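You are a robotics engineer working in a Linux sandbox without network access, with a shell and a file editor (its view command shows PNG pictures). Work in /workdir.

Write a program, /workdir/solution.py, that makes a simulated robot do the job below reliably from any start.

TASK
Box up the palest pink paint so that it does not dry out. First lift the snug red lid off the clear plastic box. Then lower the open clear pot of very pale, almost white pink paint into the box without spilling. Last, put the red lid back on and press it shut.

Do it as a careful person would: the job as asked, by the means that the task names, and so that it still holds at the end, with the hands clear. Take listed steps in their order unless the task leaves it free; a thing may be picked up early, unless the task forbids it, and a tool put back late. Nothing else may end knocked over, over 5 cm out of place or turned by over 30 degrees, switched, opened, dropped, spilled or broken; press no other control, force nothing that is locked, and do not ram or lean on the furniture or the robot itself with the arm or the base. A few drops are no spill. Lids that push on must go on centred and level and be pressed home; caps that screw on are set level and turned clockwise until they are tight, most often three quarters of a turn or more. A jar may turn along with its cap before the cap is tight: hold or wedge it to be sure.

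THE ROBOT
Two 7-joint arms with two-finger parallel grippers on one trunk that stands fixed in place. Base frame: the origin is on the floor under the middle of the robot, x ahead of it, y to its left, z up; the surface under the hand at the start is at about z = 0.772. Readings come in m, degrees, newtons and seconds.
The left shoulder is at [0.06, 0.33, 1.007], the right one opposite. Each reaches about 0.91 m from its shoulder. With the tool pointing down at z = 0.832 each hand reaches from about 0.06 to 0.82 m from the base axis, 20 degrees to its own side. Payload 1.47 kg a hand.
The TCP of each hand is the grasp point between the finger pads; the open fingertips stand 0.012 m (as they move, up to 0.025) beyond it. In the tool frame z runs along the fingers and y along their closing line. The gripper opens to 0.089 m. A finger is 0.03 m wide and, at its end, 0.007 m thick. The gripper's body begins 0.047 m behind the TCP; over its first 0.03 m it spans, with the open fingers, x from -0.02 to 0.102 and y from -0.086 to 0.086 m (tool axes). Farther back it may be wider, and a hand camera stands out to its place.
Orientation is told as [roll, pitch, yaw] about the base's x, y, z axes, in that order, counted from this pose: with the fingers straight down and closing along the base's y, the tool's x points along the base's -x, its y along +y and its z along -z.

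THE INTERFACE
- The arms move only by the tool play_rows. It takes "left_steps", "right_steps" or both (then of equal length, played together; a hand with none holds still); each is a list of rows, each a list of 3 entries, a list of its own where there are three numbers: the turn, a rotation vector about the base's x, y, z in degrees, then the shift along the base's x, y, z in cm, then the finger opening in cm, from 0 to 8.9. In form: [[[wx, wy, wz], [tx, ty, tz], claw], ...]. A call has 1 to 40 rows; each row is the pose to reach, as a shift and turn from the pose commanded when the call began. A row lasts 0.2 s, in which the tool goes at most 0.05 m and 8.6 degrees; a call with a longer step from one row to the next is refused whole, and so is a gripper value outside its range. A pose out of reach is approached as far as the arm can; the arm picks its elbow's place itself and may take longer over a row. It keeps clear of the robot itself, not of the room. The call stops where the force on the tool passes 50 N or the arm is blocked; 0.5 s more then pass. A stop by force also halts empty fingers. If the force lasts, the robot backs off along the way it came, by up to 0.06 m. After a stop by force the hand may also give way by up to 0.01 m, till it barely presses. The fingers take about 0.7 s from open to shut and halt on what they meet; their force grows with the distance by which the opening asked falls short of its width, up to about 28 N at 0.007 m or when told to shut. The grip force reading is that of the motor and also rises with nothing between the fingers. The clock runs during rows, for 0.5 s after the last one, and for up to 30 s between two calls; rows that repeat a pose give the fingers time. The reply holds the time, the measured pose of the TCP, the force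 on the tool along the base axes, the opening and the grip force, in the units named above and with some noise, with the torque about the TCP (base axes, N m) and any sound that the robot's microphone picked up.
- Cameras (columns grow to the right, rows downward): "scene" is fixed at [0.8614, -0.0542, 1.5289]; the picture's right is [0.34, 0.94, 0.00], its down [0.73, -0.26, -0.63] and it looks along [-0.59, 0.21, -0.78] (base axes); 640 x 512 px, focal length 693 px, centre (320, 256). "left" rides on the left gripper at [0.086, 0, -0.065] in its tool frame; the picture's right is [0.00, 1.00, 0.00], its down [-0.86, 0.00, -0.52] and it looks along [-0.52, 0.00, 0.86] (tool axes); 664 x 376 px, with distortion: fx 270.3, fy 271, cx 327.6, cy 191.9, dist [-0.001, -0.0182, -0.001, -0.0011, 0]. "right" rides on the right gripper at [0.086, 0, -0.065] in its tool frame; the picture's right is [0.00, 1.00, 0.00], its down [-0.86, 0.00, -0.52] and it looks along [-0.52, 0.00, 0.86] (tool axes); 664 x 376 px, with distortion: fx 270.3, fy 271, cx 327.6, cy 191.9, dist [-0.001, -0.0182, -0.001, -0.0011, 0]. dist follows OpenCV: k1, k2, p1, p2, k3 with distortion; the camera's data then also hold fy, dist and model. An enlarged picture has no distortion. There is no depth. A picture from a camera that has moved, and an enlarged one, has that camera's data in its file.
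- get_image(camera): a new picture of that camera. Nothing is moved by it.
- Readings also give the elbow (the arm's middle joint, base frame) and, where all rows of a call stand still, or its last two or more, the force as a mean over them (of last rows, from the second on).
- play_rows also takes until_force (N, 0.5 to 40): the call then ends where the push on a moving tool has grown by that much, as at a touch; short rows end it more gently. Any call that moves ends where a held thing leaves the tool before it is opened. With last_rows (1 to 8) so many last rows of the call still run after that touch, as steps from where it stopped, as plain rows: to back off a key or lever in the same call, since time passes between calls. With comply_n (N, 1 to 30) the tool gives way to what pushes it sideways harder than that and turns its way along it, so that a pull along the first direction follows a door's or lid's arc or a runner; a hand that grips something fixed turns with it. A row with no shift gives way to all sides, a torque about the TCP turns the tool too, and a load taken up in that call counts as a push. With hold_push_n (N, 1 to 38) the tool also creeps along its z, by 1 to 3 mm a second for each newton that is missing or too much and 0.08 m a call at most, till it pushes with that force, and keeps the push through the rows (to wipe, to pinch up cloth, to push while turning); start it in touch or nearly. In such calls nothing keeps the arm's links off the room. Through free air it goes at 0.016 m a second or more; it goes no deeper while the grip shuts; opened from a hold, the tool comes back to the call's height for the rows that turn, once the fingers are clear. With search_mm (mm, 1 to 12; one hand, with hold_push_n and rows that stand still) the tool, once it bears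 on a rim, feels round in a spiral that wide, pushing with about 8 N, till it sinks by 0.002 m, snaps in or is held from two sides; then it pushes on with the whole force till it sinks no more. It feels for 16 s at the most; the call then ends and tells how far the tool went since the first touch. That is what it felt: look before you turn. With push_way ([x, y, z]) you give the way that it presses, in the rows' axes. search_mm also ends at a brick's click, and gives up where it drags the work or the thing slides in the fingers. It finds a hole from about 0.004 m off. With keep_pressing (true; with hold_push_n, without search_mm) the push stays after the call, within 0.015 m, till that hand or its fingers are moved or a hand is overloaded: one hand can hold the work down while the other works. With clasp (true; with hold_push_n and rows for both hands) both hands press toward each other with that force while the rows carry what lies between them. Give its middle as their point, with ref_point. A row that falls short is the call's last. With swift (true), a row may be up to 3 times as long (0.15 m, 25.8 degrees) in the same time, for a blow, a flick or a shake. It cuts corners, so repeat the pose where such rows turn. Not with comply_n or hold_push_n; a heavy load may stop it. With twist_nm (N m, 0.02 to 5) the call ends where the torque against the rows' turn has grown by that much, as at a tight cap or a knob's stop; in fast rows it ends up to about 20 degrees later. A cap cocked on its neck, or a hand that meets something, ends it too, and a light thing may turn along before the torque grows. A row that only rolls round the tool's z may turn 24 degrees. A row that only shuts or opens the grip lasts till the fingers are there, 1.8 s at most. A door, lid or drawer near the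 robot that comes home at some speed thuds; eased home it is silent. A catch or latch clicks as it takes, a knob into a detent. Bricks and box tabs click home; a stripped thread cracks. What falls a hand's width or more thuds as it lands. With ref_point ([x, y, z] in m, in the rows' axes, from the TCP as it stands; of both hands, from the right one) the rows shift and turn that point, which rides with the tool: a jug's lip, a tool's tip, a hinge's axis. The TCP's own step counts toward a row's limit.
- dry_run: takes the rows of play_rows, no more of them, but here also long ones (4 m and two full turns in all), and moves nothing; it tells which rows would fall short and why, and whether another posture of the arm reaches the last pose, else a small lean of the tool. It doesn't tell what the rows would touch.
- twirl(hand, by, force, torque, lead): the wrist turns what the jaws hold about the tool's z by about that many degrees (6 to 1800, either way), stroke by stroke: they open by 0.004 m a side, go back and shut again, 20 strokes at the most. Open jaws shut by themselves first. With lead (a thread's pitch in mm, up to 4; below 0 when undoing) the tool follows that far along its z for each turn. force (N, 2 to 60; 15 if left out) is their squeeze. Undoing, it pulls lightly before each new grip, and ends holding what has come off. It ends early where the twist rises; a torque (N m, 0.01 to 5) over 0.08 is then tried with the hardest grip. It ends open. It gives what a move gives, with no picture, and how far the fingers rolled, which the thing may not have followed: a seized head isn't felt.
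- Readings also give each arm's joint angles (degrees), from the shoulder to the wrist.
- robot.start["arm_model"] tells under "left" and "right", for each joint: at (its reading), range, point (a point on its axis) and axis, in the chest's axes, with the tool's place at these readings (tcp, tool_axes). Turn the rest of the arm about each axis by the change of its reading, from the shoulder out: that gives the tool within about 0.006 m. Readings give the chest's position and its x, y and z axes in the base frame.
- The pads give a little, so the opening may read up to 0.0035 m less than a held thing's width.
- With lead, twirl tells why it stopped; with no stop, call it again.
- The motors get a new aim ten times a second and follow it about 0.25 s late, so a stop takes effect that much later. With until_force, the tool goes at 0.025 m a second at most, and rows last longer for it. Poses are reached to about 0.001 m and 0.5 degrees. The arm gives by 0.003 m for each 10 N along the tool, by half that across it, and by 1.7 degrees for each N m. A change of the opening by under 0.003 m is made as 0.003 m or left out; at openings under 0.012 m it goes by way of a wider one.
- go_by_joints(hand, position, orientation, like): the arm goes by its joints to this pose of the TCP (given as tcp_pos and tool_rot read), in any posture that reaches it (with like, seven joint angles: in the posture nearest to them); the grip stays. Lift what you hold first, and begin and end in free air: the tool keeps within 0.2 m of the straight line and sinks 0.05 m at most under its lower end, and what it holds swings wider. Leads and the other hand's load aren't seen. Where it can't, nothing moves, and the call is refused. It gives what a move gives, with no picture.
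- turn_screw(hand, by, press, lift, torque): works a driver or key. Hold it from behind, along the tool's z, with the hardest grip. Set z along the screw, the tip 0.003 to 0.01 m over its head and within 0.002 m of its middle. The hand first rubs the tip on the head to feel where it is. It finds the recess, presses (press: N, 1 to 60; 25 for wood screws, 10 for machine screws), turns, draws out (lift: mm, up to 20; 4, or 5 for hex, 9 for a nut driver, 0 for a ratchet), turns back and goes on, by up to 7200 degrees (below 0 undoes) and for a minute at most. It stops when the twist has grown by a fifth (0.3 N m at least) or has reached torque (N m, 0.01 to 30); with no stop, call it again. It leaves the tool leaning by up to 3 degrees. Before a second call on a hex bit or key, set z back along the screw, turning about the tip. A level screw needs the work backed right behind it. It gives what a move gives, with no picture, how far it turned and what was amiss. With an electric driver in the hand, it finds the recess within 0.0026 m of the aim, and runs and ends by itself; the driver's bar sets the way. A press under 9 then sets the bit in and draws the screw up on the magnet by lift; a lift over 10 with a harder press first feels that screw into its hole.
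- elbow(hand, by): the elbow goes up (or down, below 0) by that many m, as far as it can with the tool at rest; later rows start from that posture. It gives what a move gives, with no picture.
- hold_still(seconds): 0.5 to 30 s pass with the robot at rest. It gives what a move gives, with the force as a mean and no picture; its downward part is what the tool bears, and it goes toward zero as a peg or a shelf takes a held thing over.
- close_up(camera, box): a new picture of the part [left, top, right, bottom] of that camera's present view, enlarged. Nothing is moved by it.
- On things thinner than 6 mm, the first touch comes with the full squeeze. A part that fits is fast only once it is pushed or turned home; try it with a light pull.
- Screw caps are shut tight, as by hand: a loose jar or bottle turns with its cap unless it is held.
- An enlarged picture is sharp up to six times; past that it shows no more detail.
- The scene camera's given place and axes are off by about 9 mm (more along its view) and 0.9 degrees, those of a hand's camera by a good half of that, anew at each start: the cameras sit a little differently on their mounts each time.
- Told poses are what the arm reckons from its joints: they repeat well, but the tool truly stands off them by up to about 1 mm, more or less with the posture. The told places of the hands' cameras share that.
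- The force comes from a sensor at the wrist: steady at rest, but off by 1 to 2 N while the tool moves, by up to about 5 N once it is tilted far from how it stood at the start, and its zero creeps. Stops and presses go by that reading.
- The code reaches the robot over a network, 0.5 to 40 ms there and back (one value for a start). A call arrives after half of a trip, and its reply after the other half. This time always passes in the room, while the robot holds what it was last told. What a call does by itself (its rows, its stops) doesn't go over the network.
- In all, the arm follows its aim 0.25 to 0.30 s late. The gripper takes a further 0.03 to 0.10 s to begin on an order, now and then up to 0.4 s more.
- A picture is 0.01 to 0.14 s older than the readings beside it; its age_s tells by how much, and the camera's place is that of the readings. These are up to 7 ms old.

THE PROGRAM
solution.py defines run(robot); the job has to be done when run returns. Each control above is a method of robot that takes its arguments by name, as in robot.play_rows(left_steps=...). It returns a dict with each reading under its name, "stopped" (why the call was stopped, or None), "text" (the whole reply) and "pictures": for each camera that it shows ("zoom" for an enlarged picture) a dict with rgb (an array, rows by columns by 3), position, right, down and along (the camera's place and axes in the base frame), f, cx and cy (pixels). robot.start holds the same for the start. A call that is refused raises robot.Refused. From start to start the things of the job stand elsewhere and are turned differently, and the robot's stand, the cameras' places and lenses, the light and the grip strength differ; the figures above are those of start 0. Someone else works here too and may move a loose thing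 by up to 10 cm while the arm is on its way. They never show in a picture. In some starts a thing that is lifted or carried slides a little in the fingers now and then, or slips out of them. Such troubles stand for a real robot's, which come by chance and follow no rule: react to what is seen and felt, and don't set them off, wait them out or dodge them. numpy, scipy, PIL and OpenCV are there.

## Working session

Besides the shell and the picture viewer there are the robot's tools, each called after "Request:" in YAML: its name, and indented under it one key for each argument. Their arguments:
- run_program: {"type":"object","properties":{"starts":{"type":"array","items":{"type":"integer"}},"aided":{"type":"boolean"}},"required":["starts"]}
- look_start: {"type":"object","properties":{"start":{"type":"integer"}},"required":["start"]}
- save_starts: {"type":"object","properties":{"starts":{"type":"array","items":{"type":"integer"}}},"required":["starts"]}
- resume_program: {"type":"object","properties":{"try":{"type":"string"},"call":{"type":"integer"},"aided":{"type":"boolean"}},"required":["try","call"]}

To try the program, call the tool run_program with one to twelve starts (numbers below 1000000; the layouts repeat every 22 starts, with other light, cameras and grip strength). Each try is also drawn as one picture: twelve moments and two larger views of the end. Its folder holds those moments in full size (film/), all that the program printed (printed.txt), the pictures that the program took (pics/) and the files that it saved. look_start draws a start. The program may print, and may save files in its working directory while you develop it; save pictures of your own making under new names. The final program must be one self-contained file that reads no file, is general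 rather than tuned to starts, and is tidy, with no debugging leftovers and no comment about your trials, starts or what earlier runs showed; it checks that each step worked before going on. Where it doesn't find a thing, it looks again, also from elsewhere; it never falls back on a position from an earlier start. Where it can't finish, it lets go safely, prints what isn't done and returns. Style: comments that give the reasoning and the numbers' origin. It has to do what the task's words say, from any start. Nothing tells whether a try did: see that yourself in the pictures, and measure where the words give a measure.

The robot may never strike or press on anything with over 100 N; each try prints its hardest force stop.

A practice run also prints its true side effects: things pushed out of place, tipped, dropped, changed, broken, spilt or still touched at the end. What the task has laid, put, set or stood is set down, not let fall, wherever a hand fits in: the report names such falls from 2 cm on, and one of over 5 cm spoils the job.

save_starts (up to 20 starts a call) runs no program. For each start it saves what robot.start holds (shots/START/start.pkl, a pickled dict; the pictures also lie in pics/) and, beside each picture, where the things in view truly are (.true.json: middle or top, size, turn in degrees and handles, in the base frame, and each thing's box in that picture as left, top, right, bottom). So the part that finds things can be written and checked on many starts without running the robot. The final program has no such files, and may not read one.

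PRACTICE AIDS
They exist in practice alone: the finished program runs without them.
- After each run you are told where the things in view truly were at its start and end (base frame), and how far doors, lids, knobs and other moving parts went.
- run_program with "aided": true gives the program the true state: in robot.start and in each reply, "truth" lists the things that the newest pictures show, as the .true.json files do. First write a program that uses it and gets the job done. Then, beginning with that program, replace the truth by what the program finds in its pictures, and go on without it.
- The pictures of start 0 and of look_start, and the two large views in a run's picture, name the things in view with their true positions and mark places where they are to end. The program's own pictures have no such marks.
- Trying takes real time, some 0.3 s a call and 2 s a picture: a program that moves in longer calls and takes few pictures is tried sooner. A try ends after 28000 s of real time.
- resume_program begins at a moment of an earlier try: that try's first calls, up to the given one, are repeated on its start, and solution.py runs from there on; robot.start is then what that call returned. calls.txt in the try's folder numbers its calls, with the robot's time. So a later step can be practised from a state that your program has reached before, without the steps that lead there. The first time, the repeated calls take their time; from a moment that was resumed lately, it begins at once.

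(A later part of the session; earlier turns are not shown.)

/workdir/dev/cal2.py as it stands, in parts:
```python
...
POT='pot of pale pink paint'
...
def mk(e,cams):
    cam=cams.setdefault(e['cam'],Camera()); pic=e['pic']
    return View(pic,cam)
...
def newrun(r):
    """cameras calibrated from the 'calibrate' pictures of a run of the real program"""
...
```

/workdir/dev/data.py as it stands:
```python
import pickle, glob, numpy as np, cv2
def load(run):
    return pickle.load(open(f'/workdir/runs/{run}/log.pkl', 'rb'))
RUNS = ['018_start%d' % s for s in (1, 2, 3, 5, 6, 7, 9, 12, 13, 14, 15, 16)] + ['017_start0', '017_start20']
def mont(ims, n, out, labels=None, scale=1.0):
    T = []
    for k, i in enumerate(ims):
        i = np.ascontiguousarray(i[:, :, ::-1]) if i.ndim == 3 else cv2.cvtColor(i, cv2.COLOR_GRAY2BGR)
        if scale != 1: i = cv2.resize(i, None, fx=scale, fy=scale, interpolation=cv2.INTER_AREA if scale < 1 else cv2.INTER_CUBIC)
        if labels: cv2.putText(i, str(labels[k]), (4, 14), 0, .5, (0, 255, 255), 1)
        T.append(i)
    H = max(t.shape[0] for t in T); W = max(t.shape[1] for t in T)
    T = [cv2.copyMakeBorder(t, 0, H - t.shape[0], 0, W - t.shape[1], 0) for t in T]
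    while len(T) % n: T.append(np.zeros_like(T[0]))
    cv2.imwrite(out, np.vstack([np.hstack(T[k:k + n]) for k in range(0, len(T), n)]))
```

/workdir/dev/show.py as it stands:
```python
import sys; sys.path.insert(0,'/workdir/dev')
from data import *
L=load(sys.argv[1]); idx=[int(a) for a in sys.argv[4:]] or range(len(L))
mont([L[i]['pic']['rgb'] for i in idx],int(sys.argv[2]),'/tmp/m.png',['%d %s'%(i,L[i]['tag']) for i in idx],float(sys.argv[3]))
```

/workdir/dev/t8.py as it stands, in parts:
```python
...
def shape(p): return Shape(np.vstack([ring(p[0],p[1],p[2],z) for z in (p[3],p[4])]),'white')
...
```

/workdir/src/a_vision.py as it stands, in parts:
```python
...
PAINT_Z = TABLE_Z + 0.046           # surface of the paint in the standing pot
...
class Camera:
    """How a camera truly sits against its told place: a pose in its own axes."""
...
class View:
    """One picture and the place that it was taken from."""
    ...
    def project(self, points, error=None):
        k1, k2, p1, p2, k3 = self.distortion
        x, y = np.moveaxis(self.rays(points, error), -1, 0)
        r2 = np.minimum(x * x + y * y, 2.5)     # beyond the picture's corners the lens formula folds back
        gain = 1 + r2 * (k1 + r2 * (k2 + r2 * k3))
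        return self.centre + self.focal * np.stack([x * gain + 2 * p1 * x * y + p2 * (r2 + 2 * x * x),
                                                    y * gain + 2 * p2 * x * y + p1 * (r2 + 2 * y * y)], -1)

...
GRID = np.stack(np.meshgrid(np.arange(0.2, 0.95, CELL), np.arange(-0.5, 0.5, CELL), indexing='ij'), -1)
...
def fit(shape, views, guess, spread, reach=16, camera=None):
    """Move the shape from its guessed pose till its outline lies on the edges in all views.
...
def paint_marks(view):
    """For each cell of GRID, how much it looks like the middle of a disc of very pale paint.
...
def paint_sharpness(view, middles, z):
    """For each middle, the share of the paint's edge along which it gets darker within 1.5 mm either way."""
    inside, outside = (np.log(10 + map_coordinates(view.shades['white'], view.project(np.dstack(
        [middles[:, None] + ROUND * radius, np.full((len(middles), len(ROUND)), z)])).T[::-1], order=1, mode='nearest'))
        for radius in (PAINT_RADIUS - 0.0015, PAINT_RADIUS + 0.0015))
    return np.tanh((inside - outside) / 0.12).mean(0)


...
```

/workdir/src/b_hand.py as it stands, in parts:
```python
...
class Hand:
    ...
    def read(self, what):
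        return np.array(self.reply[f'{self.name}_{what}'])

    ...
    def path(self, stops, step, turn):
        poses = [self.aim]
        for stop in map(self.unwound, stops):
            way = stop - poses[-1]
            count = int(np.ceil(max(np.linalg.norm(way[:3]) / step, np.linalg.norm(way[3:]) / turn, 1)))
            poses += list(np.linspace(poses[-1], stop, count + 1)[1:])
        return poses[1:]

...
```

Request:
run_program:
  starts: [6,7,20,22,25,26,30,31,32,33,35,36]
  aided: true

```text
start 6: the program ran to its end; ended at 131 s after 104 calls; force stops 0; side effects: none; picture: runs/024_start6/film.png
truly, at the start (base frame, m): odds box middle [0.48, -0.05, 0.802], turned 0.0 degrees; pot of pale pink paint middle [0.558, 0.06, 0.799], turned 139.0 degrees; lid middle [0.48, -0.05, 0.831], turned 0.0 degrees
truly, at the end (base frame, m): odds box middle [0.481, -0.049, 0.802], turned -1.0 degrees; pot of pale pink paint middle [0.494, -0.05, 0.803], turned 139.0 degrees; lid middle [0.481, -0.049, 0.831], turned -1.0 degrees; finished canvas middle [0.52, 0.38, 0.756], turned -99.0 degrees; pot of cobalt paint middle [0.681, 0.386, 0.775], turned -131.0 degrees; pot of cobalt paint middle [0.763, 0.387, 0.775], turned -109.0 degrees; pot of violet paint middle [0.727, -0.095, 0.799], turned -143.0 degrees; pot of cobalt paint middle [0.767, 0.301, 0.775], turned -141.0 degrees; cup of sky blue paint middle [0.749, 0.483, 0.775], turned -126.0 degrees; pot of violet paint middle [0.721, 0.069, 0.799], turned -139.0 degrees; sheet of paper middle [0.5, 0.64, 0.748], its own corners [[0.421, 0.741, 0.748], [0.432, 0.531, 0.749], [0.58, 0.539, 0.748], [0.569, 0.749, 0.748]], 100% lying open; pot of violet paint middle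 [0.781, 0.012, 0.855], turned -121.0 degrees; cup of sky blue paint middle [0.808, 0.568, 0.831], turned -121.0 degrees; pot lid middle [0.781, 0.011, 0.822], turned -125.0 degrees; cup of sky blue paint middle [0.824, 0.472, 0.775], turned -124.0 degrees; pot of violet paint middle [0.781, 0.011, 0.799], turned -125.0 degrees
Done: the pot is in the box and the lid is shut.
t 131.0

start 7: the program ran to its end; ended at 143 s after 122 calls; force stops 0; side effects: none; picture: runs/024_start7/film.png
truly, at the start (base frame, m): odds box middle [0.48, 0.0, 0.802], turned 0.0 degrees; pot of pale pink paint middle [0.573, 0.203, 0.799], turned -14.0 degrees; lid middle [0.48, 0.0, 0.831], turned 0.0 degrees; finished canvas middle [0.52, 0.43, 0.756], turned -99.0 degrees; pot of violet paint middle [0.721, 0.119, 0.799], turned -139.0 degrees; pot of violet paint middle [0.781, 0.062, 0.855], turned -121.0 degrees
truly, at the end (base frame, m): odds box middle [0.481, -0.001, 0.802], turned 0.0 degrees; pot of pale pink paint middle [0.494, 0.0, 0.803], turned -14.0 degrees; lid middle [0.481, -0.001, 0.831], turned 0.0 degrees; finished canvas middle [0.52, 0.43, 0.756], turned -99.0 degrees; pot of cobalt paint middle [0.681, 0.436, 0.775], turned -131.0 degrees; pot of cobalt paint middle [0.767, 0.351, 0.775], turned -141.0 degrees; pot of violet paint middle [0.727, -0.045, 0.799], turned -143.0 degrees; pot of cobalt paint middle [0.763, 0.437, 0.775], turned -109.0 degrees; pot of violet paint middle [0.721, 0.119, 0.799], turned -139.0 degrees; cup of sky blue paint middle [0.749, 0.533, 0.775], turned -126.0 degrees; pot of violet paint middle [0.781, 0.062, 0.855], turned -121.0 degrees; pot lid middle [0.781, 0.061, 0.822], turned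 -125.0 degrees; pot of violet paint middle [0.781, 0.061, 0.799], turned -125.0 degrees; sheet of paper middle [0.5, 0.69, 0.748], its own corners [[0.421, 0.791, 0.748], [0.432, 0.581, 0.749], [0.58, 0.589, 0.748], [0.569, 0.799, 0.748]], 100% lying open
Done: the pot is in the box and the lid is shut.
t 142.5

start 20: the program ran to its end; ended at 127 s after 100 calls; force stops 0; side effects: none; picture: runs/024_start20/film.png
truly, at the start (base frame, m): odds box middle [0.58, 0.05, 0.802], turned 0.0 degrees; pot of pale pink paint middle [0.723, -0.071, 0.799], turned -159.0 degrees; lid middle [0.58, 0.05, 0.831], turned 0.0 degrees
truly, at the end (base frame, m): odds box middle [0.58, 0.05, 0.802], turned 0.0 degrees; lid middle [0.58, 0.05, 0.831], turned 0.0 degrees; pot of violet paint middle [0.827, 0.005, 0.799], turned -143.0 degrees; pot of violet paint middle [0.821, 0.169, 0.799], turned -139.0 degrees; rinse jar middle [0.81, -0.245, 0.822], turned -90.0 degrees; canvas middle [0.835, -0.4, 0.78], turned -88.0 degrees; pot of violet paint middle [0.881, 0.112, 0.855], turned -121.0 degrees; pot lid middle [0.881, 0.111, 0.822], turned -125.0 degrees; pot of violet paint middle [0.881, 0.111, 0.799], turned -125.0 degrees
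Done: the pot is in the box and the lid is shut.
t 126.5

start 22: the program ran to its end; ended at 130 s after 102 calls; force stops 0; side effects: none; picture: runs/024_start22/film.png
truly, at the start (base frame, m): odds box middle [0.48, 0.05, 0.802], turned 0.0 degrees; pot of pale pink paint middle [0.59, 0.218, 0.799], turned 125.0 degrees; lid middle [0.48, 0.05, 0.831], turned 0.0 degrees; finished canvas middle [0.52, 0.48, 0.756], turned -99.0 degrees
truly, at the end (base frame, m): odds box middle [0.481, 0.052, 0.802], turned -1.0 degrees; lid middle [0.481, 0.052, 0.831], turned -1.0 degrees; finished canvas middle [0.52, 0.48, 0.756], turned -99.0 degrees; pot of cobalt paint middle [0.681, 0.486, 0.775], turned -131.0 degrees; pot of violet paint middle [0.721, 0.169, 0.799], turned -139.0 degrees; pot of cobalt paint middle [0.767, 0.401, 0.775], turned -141.0 degrees; pot of violet paint middle [0.727, 0.005, 0.799], turned -143.0 degrees; pot of cobalt paint middle [0.763, 0.487, 0.775], turned -109.0 degrees; pot of violet paint middle [0.781, 0.112, 0.855], turned -121.0 degrees; pot of violet paint middle [0.798, 0.186, 0.799], turned -137.0 degrees; cup of sky blue paint middle [0.749, 0.583, 0.775], turned -126.0 degrees; pot lid middle [0.781, 0.111, 0.822], turned -125.0 degrees; pot of violet paint middle [0.781, 0.111, 0.799], turned -125.0 degrees
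Done: the pot is in the box and the lid is shut.
t 130.1

start 25: the program ran to its end; ended at 127 s after 98 calls; force stops 0; side effects: none; picture: runs/024_start25/film.png
truly, at the start (base frame, m): odds box middle [0.58, 0.0, 0.802], turned 0.0 degrees; pot of pale pink paint middle [0.635, -0.114, 0.799], turned -95.0 degrees; lid middle [0.58, 0.0, 0.831], turned 0.0 degrees
truly, at the end (base frame, m): odds box middle [0.581, -0.001, 0.802], turned 0.0 degrees; lid middle [0.581, -0.001, 0.831], turned 0.0 degrees; pot of violet paint middle [0.827, -0.045, 0.799], turned -143.0 degrees; rinse jar middle [0.81, -0.295, 0.822], turned -90.0 degrees; pot of violet paint middle [0.821, 0.119, 0.799], turned -139.0 degrees; pot of violet paint middle [0.881, 0.062, 0.855], turned -121.0 degrees; pot lid middle [0.881, 0.061, 0.822], turned -125.0 degrees; canvas middle [0.835, -0.45, 0.78], turned -88.0 degrees; pot of violet paint middle [0.881, 0.061, 0.799], turned -125.0 degrees
Done: the pot is in the box and the lid is shut.
t 126.6

start 26: the program ran to its end; ended at 145 s after 120 calls; force stops 0; side effects: none; picture: runs/024_start26/film.png
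truly, at the start (base frame, m): odds box middle [0.58, 0.0, 0.802], turned 0.0 degrees; pot of pale pink paint middle [0.67, 0.111, 0.799], turned 0.0 degrees; lid middle [0.58, 0.0, 0.831], turned 0.0 degrees; finished canvas middle [0.62, 0.43, 0.756], turned -99.0 degrees
truly, at the end (base frame, m): odds box middle [0.581, 0.0, 0.802], turned 0.0 degrees; lid middle [0.581, 0.0, 0.831], turned 0.0 degrees; finished canvas middle [0.62, 0.43, 0.756], turned -99.0 degrees; pot of violet paint middle [0.827, -0.045, 0.799], turned -143.0 degrees; pot of violet paint middle [0.821, 0.119, 0.799], turned -139.0 degrees; pot of cobalt paint middle [0.781, 0.436, 0.775], turned -131.0 degrees; pot of violet paint middle [0.881, 0.062, 0.855], turned -121.0 degrees; pot lid middle [0.881, 0.061, 0.822], turned -125.0 degrees; pot of violet paint middle [0.881, 0.061, 0.799], turned -125.0 degrees
Done: the pot is in the box and the lid is shut.
t 145.4

start 30: the program ran to its end; ended at 132 s after 98 calls; force stops 0; side effects: none; picture: runs/024_start30/film.png
truly, at the start (base frame, m): odds box middle [0.48, 0.0, 0.802], turned 0.0 degrees; pot of pale pink paint middle [0.573, 0.15, 0.799], turned -51.0 degrees; lid middle [0.48, 0.0, 0.831], turned 0.0 degrees; finished canvas middle [0.52, 0.43, 0.756], turned -99.0 degrees; pot of violet paint middle [0.721, 0.119, 0.799], turned -139.0 degrees; pot of violet paint middle [0.781, 0.062, 0.855], turned -121.0 degrees
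truly, at the end (base frame, m): odds box middle [0.481, -0.001, 0.802], turned 0.0 degrees; lid middle [0.481, -0.001, 0.831], turned 0.0 degrees; finished canvas middle [0.52, 0.43, 0.756], turned -99.0 degrees; pot of cobalt paint middle [0.681, 0.436, 0.775], turned -131.0 degrees; pot of cobalt paint middle [0.767, 0.351, 0.775], turned -141.0 degrees; pot of violet paint middle [0.727, -0.045, 0.799], turned -143.0 degrees; pot of cobalt paint middle [0.763, 0.437, 0.775], turned -109.0 degrees; pot of violet paint middle [0.721, 0.119, 0.799], turned -139.0 degrees; cup of sky blue paint middle [0.749, 0.533, 0.775], turned -126.0 degrees; pot of violet paint middle [0.781, 0.062, 0.855], turned -121.0 degrees; pot lid middle [0.781, 0.061, 0.822], turned -125.0 degrees; pot of violet paint middle [0.781, 0.061, 0.799], turned -125.0 degrees; sheet of paper middle [0.5, 0.69, 0.748], its own corners [[0.421, 0.791, 0.748], [0.432, 0.581, 0.749], [0.58, 0.589, 0.748], [0.569, 0.799, 0.748]], 100% lying open
Done: the pot is in the box and the lid is shut.
t 132.1

start 31: the program ran to its end; ended at 129 s after 98 calls; force stops 0; side effects: none; picture: runs/024_start31/film.png
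truly, at the start (base frame, m): odds box middle [0.48, 0.0, 0.802], turned 0.0 degrees; pot of pale pink paint middle [0.521, 0.14, 0.799], turned 106.0 degrees; lid middle [0.48, 0.0, 0.831], turned 0.0 degrees; rinse jar middle [0.71, -0.295, 0.822], turned -90.0 degrees; pot of violet paint middle [0.727, -0.045, 0.799], turned -143.0 degrees
truly, at the end (base frame, m): odds box middle [0.48, 0.0, 0.802], turned 0.0 degrees; pot of pale pink paint middle [0.492, 0.0, 0.803], turned 105.0 degrees; lid middle [0.48, 0.0, 0.831], turned 0.0 degrees; finished canvas middle [0.52, 0.43, 0.756], turned -99.0 degrees; pot of cobalt paint middle [0.681, 0.436, 0.775], turned -131.0 degrees; pot of cobalt paint middle [0.767, 0.351, 0.775], turned -141.0 degrees; pot of violet paint middle [0.727, -0.045, 0.799], turned -143.0 degrees; pot of cobalt paint middle [0.763, 0.437, 0.775], turned -109.0 degrees; pot of violet paint middle [0.721, 0.119, 0.799], turned -139.0 degrees; cup of sky blue paint middle [0.749, 0.533, 0.775], turned -126.0 degrees; pot of violet paint middle [0.781, 0.062, 0.855], turned -121.0 degrees; pot lid middle [0.781, 0.061, 0.822], turned -125.0 degrees; pot of violet paint middle [0.781, 0.061, 0.799], turned -125.0 degrees; sheet of paper middle [0.5, 0.69, 0.748], its own corners [[0.421, 0.791, 0.748], [0.432, 0.581, 0.749], [0.58, 0.589, 0.748], [0.569, 0.799, 0.748]], 100% lying open
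Done: the pot is in the box and the lid is shut.
t 129.1

start 32: the program ran to its end; ended at 130 s after 98 calls; force stops 0; side effects: none; picture: runs/024_start32/film.png
truly, at the start (base frame, m): odds box middle [0.48, 0.0, 0.802], turned 0.0 degrees; pot of pale pink paint middle [0.584, 0.161, 0.799], turned -112.0 degrees; lid middle [0.48, 0.0, 0.831], turned 0.0 degrees; finished canvas middle [0.52, 0.43, 0.756], turned -99.0 degrees; pot of violet paint middle [0.721, 0.119, 0.799], turned -139.0 degrees; pot of violet paint middle [0.781, 0.062, 0.855], turned -121.0 degrees
truly, at the end (base frame, m): odds box middle [0.48, 0.001, 0.802], turned 0.0 degrees; lid middle [0.48, 0.001, 0.831], turned 0.0 degrees; finished canvas middle [0.52, 0.43, 0.756], turned -99.0 degrees; pot of cobalt paint middle [0.681, 0.436, 0.775], turned -131.0 degrees; pot of cobalt paint middle [0.767, 0.352, 0.775], turned -141.0 degrees; pot of violet paint middle [0.727, -0.045, 0.799], turned -143.0 degrees; pot of cobalt paint middle [0.763, 0.437, 0.775], turned -109.0 degrees; pot of violet paint middle [0.721, 0.119, 0.799], turned -139.0 degrees; cup of sky blue paint middle [0.749, 0.533, 0.775], turned -126.0 degrees; pot of violet paint middle [0.781, 0.062, 0.855], turned -121.0 degrees; pot lid middle [0.781, 0.061, 0.822], turned -125.0 degrees; pot of violet paint middle [0.781, 0.061, 0.799], turned -125.0 degrees; sheet of paper middle [0.5, 0.69, 0.748], its own corners [[0.421, 0.791, 0.748], [0.432, 0.581, 0.749], [0.579, 0.589, 0.748], [0.568, 0.799, 0.748]], 100% lying open
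Done: the pot is in the box and the lid is shut.
t 129.7

start 33: the program ran to its end; ended at 127 s after 98 calls; force stops 0; side effects: none; picture: runs/024_start33/film.png
truly, at the start (base frame, m): odds box middle [0.48, 0.0, 0.802], turned 0.0 degrees; pot of pale pink paint middle [0.517, 0.15, 0.799], turned 34.0 degrees; lid middle [0.48, 0.0, 0.831], turned 0.0 degrees
truly, at the end (base frame, m): odds box middle [0.48, 0.001, 0.802], turned 0.0 degrees; lid middle [0.48, 0.001, 0.831], turned 0.0 degrees; finished canvas middle [0.52, 0.43, 0.756], turned -99.0 degrees; pot of cobalt paint middle [0.681, 0.436, 0.775], turned -131.0 degrees; pot of cobalt paint middle [0.767, 0.352, 0.775], turned -141.0 degrees; pot of violet paint middle [0.727, -0.045, 0.799], turned -143.0 degrees; pot of cobalt paint middle [0.763, 0.437, 0.775], turned -109.0 degrees; pot of violet paint middle [0.721, 0.119, 0.799], turned -139.0 degrees; cup of sky blue paint middle [0.749, 0.533, 0.775], turned -126.0 degrees; pot of violet paint middle [0.781, 0.062, 0.855], turned -121.0 degrees; pot lid middle [0.781, 0.061, 0.822], turned -125.0 degrees; pot of violet paint middle [0.781, 0.061, 0.799], turned -125.0 degrees; sheet of paper middle [0.5, 0.69, 0.748], its own corners [[0.421, 0.791, 0.748], [0.432, 0.581, 0.749], [0.579, 0.589, 0.748], [0.568, 0.799, 0.748]], 100% lying open
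Done: the pot is in the box and the lid is shut.
t 126.6

start 35: the program ran to its end; ended at 133 s after 101 calls; force stops 0; side effects: none; picture: runs/024_start35/film.png
truly, at the start (base frame, m): odds box middle [0.53, -0.05, 0.802], turned 0.0 degrees; pot of pale pink paint middle [0.561, 0.062, 0.799], turned -92.0 degrees; lid middle [0.53, -0.05, 0.831], turned 0.0 degrees
truly, at the end (base frame, m): odds box middle [0.53, -0.051, 0.802], turned 0.0 degrees; lid middle [0.53, -0.051, 0.831], turned 0.0 degrees; finished canvas middle [0.57, 0.38, 0.756], turned -99.0 degrees; pot of cobalt paint middle [0.731, 0.386, 0.775], turned -131.0 degrees; pot of violet paint middle [0.777, -0.095, 0.799], turned -143.0 degrees; pot of violet paint middle [0.771, 0.069, 0.799], turned -139.0 degrees; sheet of paper middle [0.55, 0.64, 0.748], its own corners [[0.471, 0.741, 0.748], [0.482, 0.531, 0.749], [0.63, 0.539, 0.748], [0.619, 0.749, 0.748]], 100% lying open; pot of cobalt paint middle [0.813, 0.387, 0.775], turned -109.0 degrees; cup of sky blue paint middle [0.799, 0.483, 0.775], turned -126.0 degrees; pot of cobalt paint middle [0.817, 0.301, 0.775], turned -141.0 degrees; pot of violet paint middle [0.831, 0.012, 0.855], turned -121.0 degrees; pot lid middle [0.831, 0.011, 0.822], turned -125.0 degrees; pot of violet paint middle [0.831, 0.011, 0.799], turned -125.0 degrees
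Done: the pot is in the box and the lid is shut.
t 132.8

start 36: the program ran to its end; ended at 105 s after 89 calls; force stops 0; side effects: none; picture: runs/024_start36/film.png
truly, at the start (base frame, m): odds box middle [0.53, 0.05, 0.802], turned 0.0 degrees; pot of pale pink paint middle [0.635, -0.057, 0.799], turned 77.0 degrees; lid middle [0.53, 0.05, 0.831], turned 0.0 degrees; rinse jar middle [0.76, -0.245, 0.822], turned -90.0 degrees
truly, at the end (base frame, m): odds box middle [0.53, 0.05, 0.802], turned 0.0 degrees; pot of pale pink paint middle [0.635, -0.057, 0.799], turned 77.0 degrees; lid middle [0.529, 0.187, 0.785], turned 0.0 degrees; rinse jar middle [0.76, -0.245, 0.822], turned -90.0 degrees; pot of violet paint middle [0.777, 0.005, 0.799], turned -143.0 degrees; canvas middle [0.785, -0.4, 0.78], turned -88.0 degrees; pot of violet paint middle [0.771, 0.169, 0.799], turned -139.0 degrees; pot of violet paint middle [0.831, 0.112, 0.855], turned -121.0 degrees; pot lid middle [0.831, 0.111, 0.822], turned -125.0 degrees; pot of violet paint middle [0.831, 0.111, 0.799], turned -125.0 degrees; canvas middle [0.785, -0.58, 0.78], turned -93.0 degrees
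Stopped: the pot is not to be seen standing upright. Not done: lower the pot into the box; put the lid on and press it shut.
t 105.5
```

```bash
cd /workdir; cat > dev/sum.py <<'E'
import sys,glob,re
for r in sorted(glob.glob('/workdir/runs/%s_start*'%sys.argv[1]),key=lambda s:int(s.split('start')[-1])):
    T=open(r+'/trace.txt').read().split('\n'); ev=[]
    for k,l in enumerate(T):
        w=l.split()
        if 'held thing' in l:
            nx=[x for x in T[k+1:k+6] if 'TRUE' in x]; ev.append('LOST@%s %s'%(w[2],nx[0].split('TRUE')[1] if nx else ''))
        if 'SHORT' in l or 'REFUSED' in l or 'blo' in l and 'STOP' in l: ev.append('!!'+l[:60])
        if 'snap' in l and 'HEARD' in l: ev.append('snap '+re.search(r'F \[(.*?)\]',l).group(1).split(',')[-1]+' '+w[2])
        if 'paint' in l and 'None' in l: ev.append('nopaint@'+w[1])
        if ' make_room ' in l: ev.append('slide')
    n=lambda s:sum(s in l for l in T)
    print(r.split('/')[-1],open(r+'/printed.txt').read()[:5],'pop',n('HEARD pop'),'pinch',sum(1 for l in T if ' pinch_lid ' in l and 'STOP' in l),'align',n('fit align'),'seat',n('fit lid_lies'),'press',n('fit press'),'locate',n('find_lid locate'),ev)
E
python3 dev/sum.py 024; sed -n '/measure_box/,$p' runs/024_start36/trace.txt | cut -c1-170 | head -40; grep -n "paint" runs/024_start36/trace.txt | head -4
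```

```text
024_start6 Done: pop 1 pinch 2 align 3 seat 1 press 1 locate 3 ['snap  14.8 press_lid']
024_start7 Done: pop 1 pinch 3 align 5 seat 2 press 1 locate 4 ['snap  22.0 press_lid']
024_start20 Done: pop 1 pinch 2 align 2 seat 1 press 1 locate 3 ['LOST@park_lid  lid [0.58, 0.192, 0.785] yaw 1.0 tilt 3', 'snap  18.2 press_lid']
024_start22 Done: pop 1 pinch 2 align 3 seat 1 press 1 locate 3 ['snap  23.6 press_lid']
024_start25 Done: pop 1 pinch 2 align 2 seat 1 press 1 locate 3 ['snap  18.8 press_lid']
024_start26 Done: pop 1 pinch 3 align 5 seat 2 press 1 locate 4 ['snap  26.2 press_lid']
024_start30 Done: pop 1 pinch 2 align 2 seat 1 press 1 locate 3 ['snap  22.4 press_lid']
024_start31 Done: pop 1 pinch 2 align 2 seat 1 press 1 locate 3 ['snap  22.4 press_lid']
024_start32 Done: pop 1 pinch 2 align 2 seat 1 press 1 locate 3 ['snap  22.8 press_lid']
024_start33 Done: pop 1 pinch 2 align 2 seat 1 press 1 locate 3 ['snap  21.5 press_lid']
024_start35 Done: pop 1 pinch 2 align 3 seat 1 press 1 locate 3 ['snap  18.5 press_lid']
024_start36 Stopp pop 1 pinch 1 align 0 seat 0 press 0 locate 2 ['nopaint@grip_pot', 'nopaint@put_pot_in', 'nopaint@grip_pot', 'nopaint@put_pot_in', 'nopaint@grip_pot', 'nopaint@put_pot_in', 'nopaint@search_pot']
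      fit measure_box 16 RIM [530.5 51.5 829.6 -0.1 0.1 0.6] vs guess [-0.5 0.3 -0.4 -0.1 0.0 -0.0] [0.97] 
 51  74.0 grip_pot r [635.0 -54.4 930.4 0.4 -0.1 -89.2] F [0.2, 0.2, -0.5] w 0.0889    
      paint grip_pot 17 [637.0 -56.0 818.0 0.0 0.0 0.0]
 53  75.4 grip_pot r [636.0 -57.0 870.1 0.4 -0.2 -89.4] F [0.3, 0.5, -0.5] w 0.0889    
      paint grip_pot 18 None
 55  76.8 put_pot_in r [635.7 -55.7 959.6 0.3 -0.2 -89.3] F [0.4, 0.3, -0.8] w 0.0889    
      paint put_pot_in 20 None
 58  78.5 search_pot r [626.4 -39.5 1018.1 0.4 -0.2 -59.9] F [0.1, 0.3, -0.2] w 0.0889    
 60  81.0 search_pot r [623.8 -78.7 1018.0 0.4 14.9 -120.1] F [0.3, 0.4, -0.5] w 0.0889    
      paint search_pot 22 [637.0 -55.7 818.0 0.0 0.0 0.0]
 63  83.0 grip_pot r [636.3 -56.2 929.8 0.3 -0.2 -89.0] F [0.1, 0.4, -0.1] w 0.0889    
      paint grip_pot 23 [636.5 -55.5 818.0 0.0 0.0 0.0]
 65  84.1 grip_pot r [635.8 -55.6 870.9 0.3 -0.1 -89.1] F [0.5, 0.1, 0.1] w 0.0889    
      paint grip_pot 24 None
 67  85.5 put_pot_in r [635.7 -56.5 959.6 0.3 -0.1 -89.1] F [0.3, 0.2, -0.6] w 0.0889    
      paint put_pot_in 26 None
 70  87.5 search_pot r [625.5 -38.3 1017.5 0.1 -0.1 -59.8] F [0.0, 0.1, -0.5] w 0.0889    
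 72  89.9 search_pot r [623.7 -77.8 1017.6 0.2 14.9 -120.0] F [0.5, 0.7, -0.2] w 0.0889    
      paint search_pot 28 [637.0 -55.7 818.0 0.0 0.0 0.0]
 75  91.8 grip_pot r [637.0 -56.4 930.4 0.2 -0.1 -89.2] F [0.0, 0.7, -0.1] w 0.0889    
      paint grip_pot 29 [636.5 -55.0 818.0 0.0 0.0 0.0]
 77  93.0 grip_pot r [635.9 -55.7 870.1 0.2 -0.3 -89.3] F [0.2, 0.3, -0.1] w 0.0889    
      paint grip_pot 30 None
 79  94.5 put_pot_in r [635.9 -55.6 960.1 0.1 -0.2 -89.3] F [0.3, 0.1, -0.8] w 0.0889    
      paint put_pot_in 32 None
 82  96.2 search_pot r [625.9 -38.3 1017.5 0.1 -0.2 -59.9] F [0.4, 0.2, -0.2] w 0.0889    
 84  98.7 search_pot r [623.6 -78.0 1017.2 0.3 15.0 -119.9] F [0.3, 0.4, -0.4] w 0.0889    
      paint search_pot 34 None
 86 101.1 let_go r [499.6 -359.8 1049.7 0.0 -0.2 -89.9] F [0.4, 0.2, -0.4] w 0.0889    [2.0, -7.6, -5.4, 111.6, -0.9, 75.9, -93.2]
 87 101.9 let_go l [469.2 49.9 800.5 -0.6 68.2 179.8] F [-3.0, -2.0, 0.6] w 0.0788    
 88 103.1 release_box l [469.2 49.9 800.6 -0.6 68.2 179.8] F [-3.0, -2.1, 0.3] w 0.0889    
 89 105.5 release_box l [410.0 49.8 921.8 -0.6 68.1 179.9] F [-3.0, -1.6, 0.3] w 0.0889    
23:      paint survey 6 [636.5 -55.0 818.0 0.0 0.0 0.0]
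38:      paint tie_cameras 13 [635.8 -54.0 818.0 0.0 0.0 0.0]
59:      paint grip_pot 17 [637.0 -56.0 818.0 0.0 0.0 0.0]
61:      paint grip_pot 18 None
```

```bash
cd /workdir; python3 dev/show.py 024_start36 3 0.8 17 18 21 22 33 34; cat > dev/p2.py <<'E'
from cal2 import *
L,cams=newrun('024_start36'); tp=np.array([.6365,-.0555])
for i in (17,18,21,22,23,24,27,28,33,34):
    v=mk(L[i],cams); m=paint_marks(v); m[np.linalg.norm(GRID-tp,axis=2)>.006]=np.nan
    mid=tp+np.mgrid[-0.008:0.0081:0.0005, -0.008:0.0081:0.0005].reshape(2, -1).T
    print(i,L[i]['tag'],np.nanmax(m).round(2),paint_sharpness(v,mid,PAINT_Z).max().round(2))
E
cd dev; python3 p2.py; cd ..; sed -n '/lay_lid_on/,$p' runs/024_start7/trace.txt | cut -c1-170 | head -24;  sed -n '/lay_lid_on/,$p' runs/024_start26/trace.txt | cut -c1-170 | head -24
```

```text
17 grip_pot 0.26 0.72
18 grip_pot 0.13 0.68
21 search_pot 0.53 0.85
22 search_pot 0.59 0.83
23 grip_pot 0.35 0.83
24 grip_pot 0.1 0.65
27 search_pot 0.57 0.92
28 search_pot 0.59 0.84
33 search_pot 0.59 0.93
34 search_pot 0.46 0.54
 74 104.2 lay_lid_on l [481.3 42.2 889.1 0.0 -0.5 -179.4] F [0.3, -0.1, -0.4] w 0.012    
        TRUE lid [0.481, 0.0, 0.858] yaw 1.0 tilt 0
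 75 104.9 align_lid l [481.6 42.1 889.1 0.0 -0.5 -179.4] F [0.1, -0.4, -0.2] w 0.012    
      fit align_lid 25 LID [482.8 -1.5 858.2 0.7 -0.1 0.7] vs guess [0.5 -0.4 -0.8 0.9 -0.2 0.2] [0.47 0.68] 
 78 106.0 align_lid l [481.4 43.4 873.4 0.4 -0.3 -179.4] F [0.0, -0.1, -0.3] w 0.012    
        TRUE lid [0.481, 0.001, 0.843] yaw 1.0 tilt 0
      fit align_lid 27 LID [482.5 -0.1 842.8 0.2 -0.0 0.5] vs guess [0.2 1.1 -1.2 0.4 -0.2 0.0] [0.43 0.64] 
 81 107.3 lay_lid_on l [481.8 43.0 870.4 0.4 -0.3 -179.4] F [0.3, 0.0, -0.3] w 0.012 STOP stopped in row 3 (left hand): the force on th   
        TRUE lid [0.481, 0.0, 0.841] yaw 0.0 tilt 2
 82 108.4 drop_grip l [481.9 43.0 870.4 0.4 -0.3 -179.4] F [0.2, 0.0, 0.0] w 0.0221    
        TRUE lid [0.481, 0.0, 0.836] yaw 0.0 tilt 4
 83 109.5 drop_grip l [481.3 43.2 900.9 0.4 -0.3 -179.4] F [0.0, 0.1, -0.3] w 0.0221    
      fit lid_lies_in_seat 29 LID [483.0 -1.1 835.6 -2.4 2.9 0.2] vs guess [0.7 0.1 2.6 -2.2 2.8 -0.3] [0.71 0.92] 
 86 111.0 locate_lid l [457.7 -1.1 1004.7 0.0 14.9 -179.8] F [-0.3, -0.1, -0.1] w 0.0221    
      find_lid locate_lid 30 ('[482.4 -1.2 837.0 -1.5 3.3 0.7]', 0.97, '[0.3 0.2 0.4 1.2 0.6 0.1]')
 89 112.5 pinch_lid l [483.3 42.7 915.7 1.8 -3.3 -179.4] F [0.0, 0.0, -0.3] w 0.0252    
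      fit lid_still_there 31 LID [482.7 -1.0 835.9 -2.7 3.1 0.2] vs guess [0.4 0.1 -1.0 -1.2 -0.1 -0.4] [0.91] 
 91 113.5 pinch_lid l [483.8 43.5 873.4 3.0 -3.1 -179.6] F [0.0, 0.1, 0.3] w 0.0252    
 92 115.3 pinch_lid l [484.3 42.9 864.2 3.0 -3.1 -179.6] F [0.0, 0.2, 0.5] w 0.0252 STOP stopped in row 6 (left hand): the force on th   
 93 116.4 pinch_lid l [484.2 43.0 864.3 3.0 -3.1 -179.6] F [0.0, -0.1, 0.1] w 0.012    
 94 117.7 lay_lid_on l [481.9 42.4 888.6 0.2 -0.4 -179.4] F [0.0, -0.1, -0.4] w 0.012    
        TRUE lid [0.481, 0.0, 0.857] yaw 0.0 tilt 1
 95 118.4 align_lid l [482.0 42.2 888.8 0.3 -0.4 -179.4] F [0.0, -0.1, -0.4] w 0.012    
      fit align_lid 33 LID [482.6 -1.2 857.3 1.2 -0.5 0.5] vs guess [0.2 -0.1 -1.7 1.4 -0.6 -0.0] [0.48 0.67] 
 73 105.6 lay_lid_on l [581.3 42.1 888.1 0.0 -0.3 -179.9] F [-0.5, -0.1, -0.7] w 0.0119    
        TRUE lid [0.581, -0.001, 0.859] yaw 0.0 tilt 0
 74 106.4 align_lid l [581.6 42.4 888.1 0.0 -0.2 -179.8] F [-0.1, -0.4, -0.6] w 0.0119    
      fit align_lid 25 LID [581.9 -2.1 859.1 0.7 -0.0 0.3] vs guess [0.2 -1.6 -0.1 0.9 -0.1 0.2] [0.56 0.62] 
 77 107.5 align_lid l [582.1 44.1 871.8 0.7 -0.2 179.8] F [-0.2, 0.2, -0.1] w 0.0119    
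        TRUE lid [0.581, 0.0, 0.843] yaw 0.0 tilt 1
      fit align_lid 27 LID [581.8 -0.2 843.2 -1.1 0.3 -0.7] vs guess [0.1 0.4 -1.0 -0.9 0.2 -0.8] [0.46 0.47] 
 80 108.8 drop_grip l [582.2 44.2 871.8 0.7 -0.2 179.7] F [-0.1, 0.0, 0.2] w 0.022    
        TRUE lid [0.581, 0.002, 0.838] yaw 0.0 tilt 9
 81 110.0 drop_grip l [581.4 44.2 902.5 0.7 -0.2 179.7] F [0.0, -0.4, -0.3] w 0.022    
      fit lid_lies_in_seat 29 LID [581.8 1.1 837.6 -8.1 0.1 -0.2] vs guess [0.1 1.7 4.4 -8.0 -0.0 -0.3] [0.55 0.87] 
 84 111.8 locate_lid l [557.6 -2.9 1028.6 -0.3 15.0 179.7] F [0.1, -0.3, 0.3] w 0.022    
      find_lid locate_lid 30 ('[580.6 1.8 838.1 -7.4 0.6 0.1]', 0.99, '[0.2 0.1 0.6 0.9 0.7 0.2]')
 87 113.6 pinch_lid l [580.3 47.8 911.7 7.2 -0.6 -180.0] F [0.0, 0.1, 0.7] w 0.0252    
      fit lid_still_there 31 LID [582.0 1.3 838.6 -8.7 0.2 -0.1] vs guess [1.4 -0.6 0.5 -1.3 -0.4 -0.3] [0.92] 
 89 114.6 pinch_lid l [582.3 48.4 870.2 8.6 -0.2 179.9] F [-0.5, -0.1, 0.1] w 0.0252    
 90 116.8 pinch_lid l [582.4 47.9 860.4 8.6 -0.2 179.9] F [-0.5, 0.7, 1.5] w 0.0248 STOP stopped in row 8 (left hand): the force on th   
 91 118.2 pinch_lid l [582.4 47.9 860.3 8.6 -0.1 179.9] F [-0.4, 0.2, 0.3] w 0.0119    
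 92 119.6 lay_lid_on l [582.3 42.2 887.5 0.1 -0.3 179.9] F [0.4, 0.0, -0.1] w 0.0119    
        TRUE lid [0.581, -0.001, 0.858] yaw 0.0 tilt 0
 93 120.4 align_lid l [582.3 42.0 887.6 0.1 -0.3 179.9] F [0.0, -0.1, -0.2] w 0.0119    
      fit align_lid 33 LID [582.5 -2.3 858.0 1.4 0.0 -0.1] vs guess [0.8 -1.8 -1.3 1.6 -0.1 -0.2] [0.55 0.66] 
 96 121.3 align_lid l [580.9 44.6 887.3 1.5 -0.3 179.8] F [-0.4, -0.2, -0.1] w 0.0119    
      fit align_lid 35 LID [581.1 -0.4 859.0 -0.1 -0.1 -0.2] vs guess [-0.6 0.1 -0.2 0.1 -0.2 -0.3] [0.51 0.71] 
```

View /tmp/m.png

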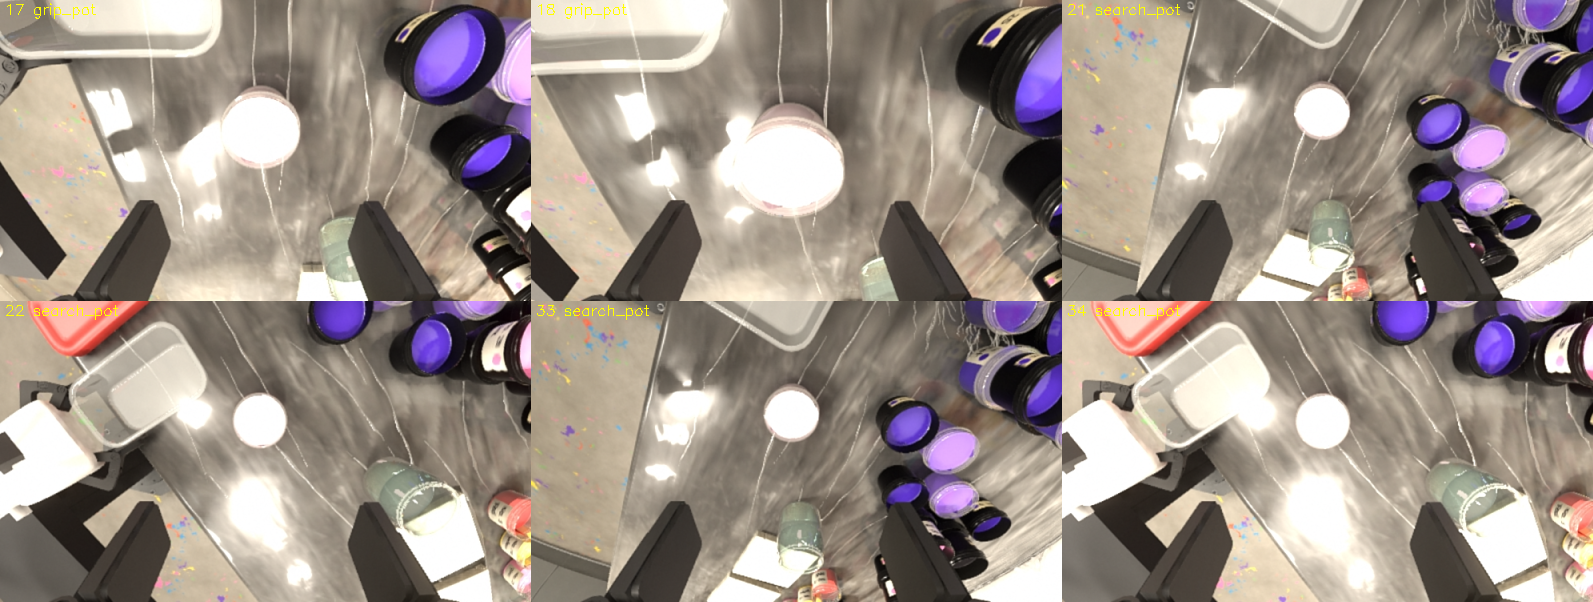

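```bash
cd /workdir/dev; nproc; cat > p3.py <<'E'
from cal2 import *
import glob,os,pickle
from multiprocessing import Pool
runs=['020_start3']+[os.path.basename(r) for r in sorted(glob.glob('/workdir/runs/02[14]_*'))]
def one(r):
    L,cams=newrun(r); out=[]
    tp0=[e['known'].get(POT) for e in L if e['known'].get(POT)][0]['centre']
    for i,e in enumerate(L):
        if e['tag'] not in ('calibrate','search_pot','grip_pot','tie_cameras','put_pot_in'): continue
        tp=(e['known'].get(POT) or {'centre':tp0})['centre']
        out.append(dict(r=r,i=i,tag=e['tag'],cam=e['cam'],pic={k:v for k,v in e['pic'].items()},err=cams[e['cam']].error,tp=np.array(tp),lid=cams['right'].fit.pose))
    return out
if __name__=='__main__':
    D=sum(Pool(4).map(one,runs),[]); pickle.dump(D,open('/tmp/paint.pkl','wb')); print(len(D))
E
python3 p3.py; cat > p4.py <<'E'
from cal2 import *
import pickle
D=pickle.load(open('/tmp/paint.pkl','rb'))
def view(d,gain=1):
    c=Camera(); c.error=d['err']; p=dict(d['pic']); p['rgb']=np.clip(p['rgb']*float(gain),0,255); return View(p,c)
if __name__=='__main__':
    T=[];lab=[]
    for d in D:
        if d['tag'] in('grip_pot','put_pot_in'):
            v=view(d); z=d['tp'][2]+0.019; g=np.mgrid[-.055:.055:.001,-.055:.055:.001].transpose(1,2,0)+d['tp'][:2]
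            px=v.project(np.dstack([g,np.full(g.shape[:2],z)])); T.append(cv2.remap(v.rgb,px.astype(np.float32),None,cv2.INTER_LINEAR).astype(np.uint8)); lab.append(d['r'][2:].replace('_start','-')+d['tag'][0])
    mont(T[:104],13,'/tmp/m.png',lab[:104]); print(len(T))
E
python3 p4.py
```

```text
2
327
107
```

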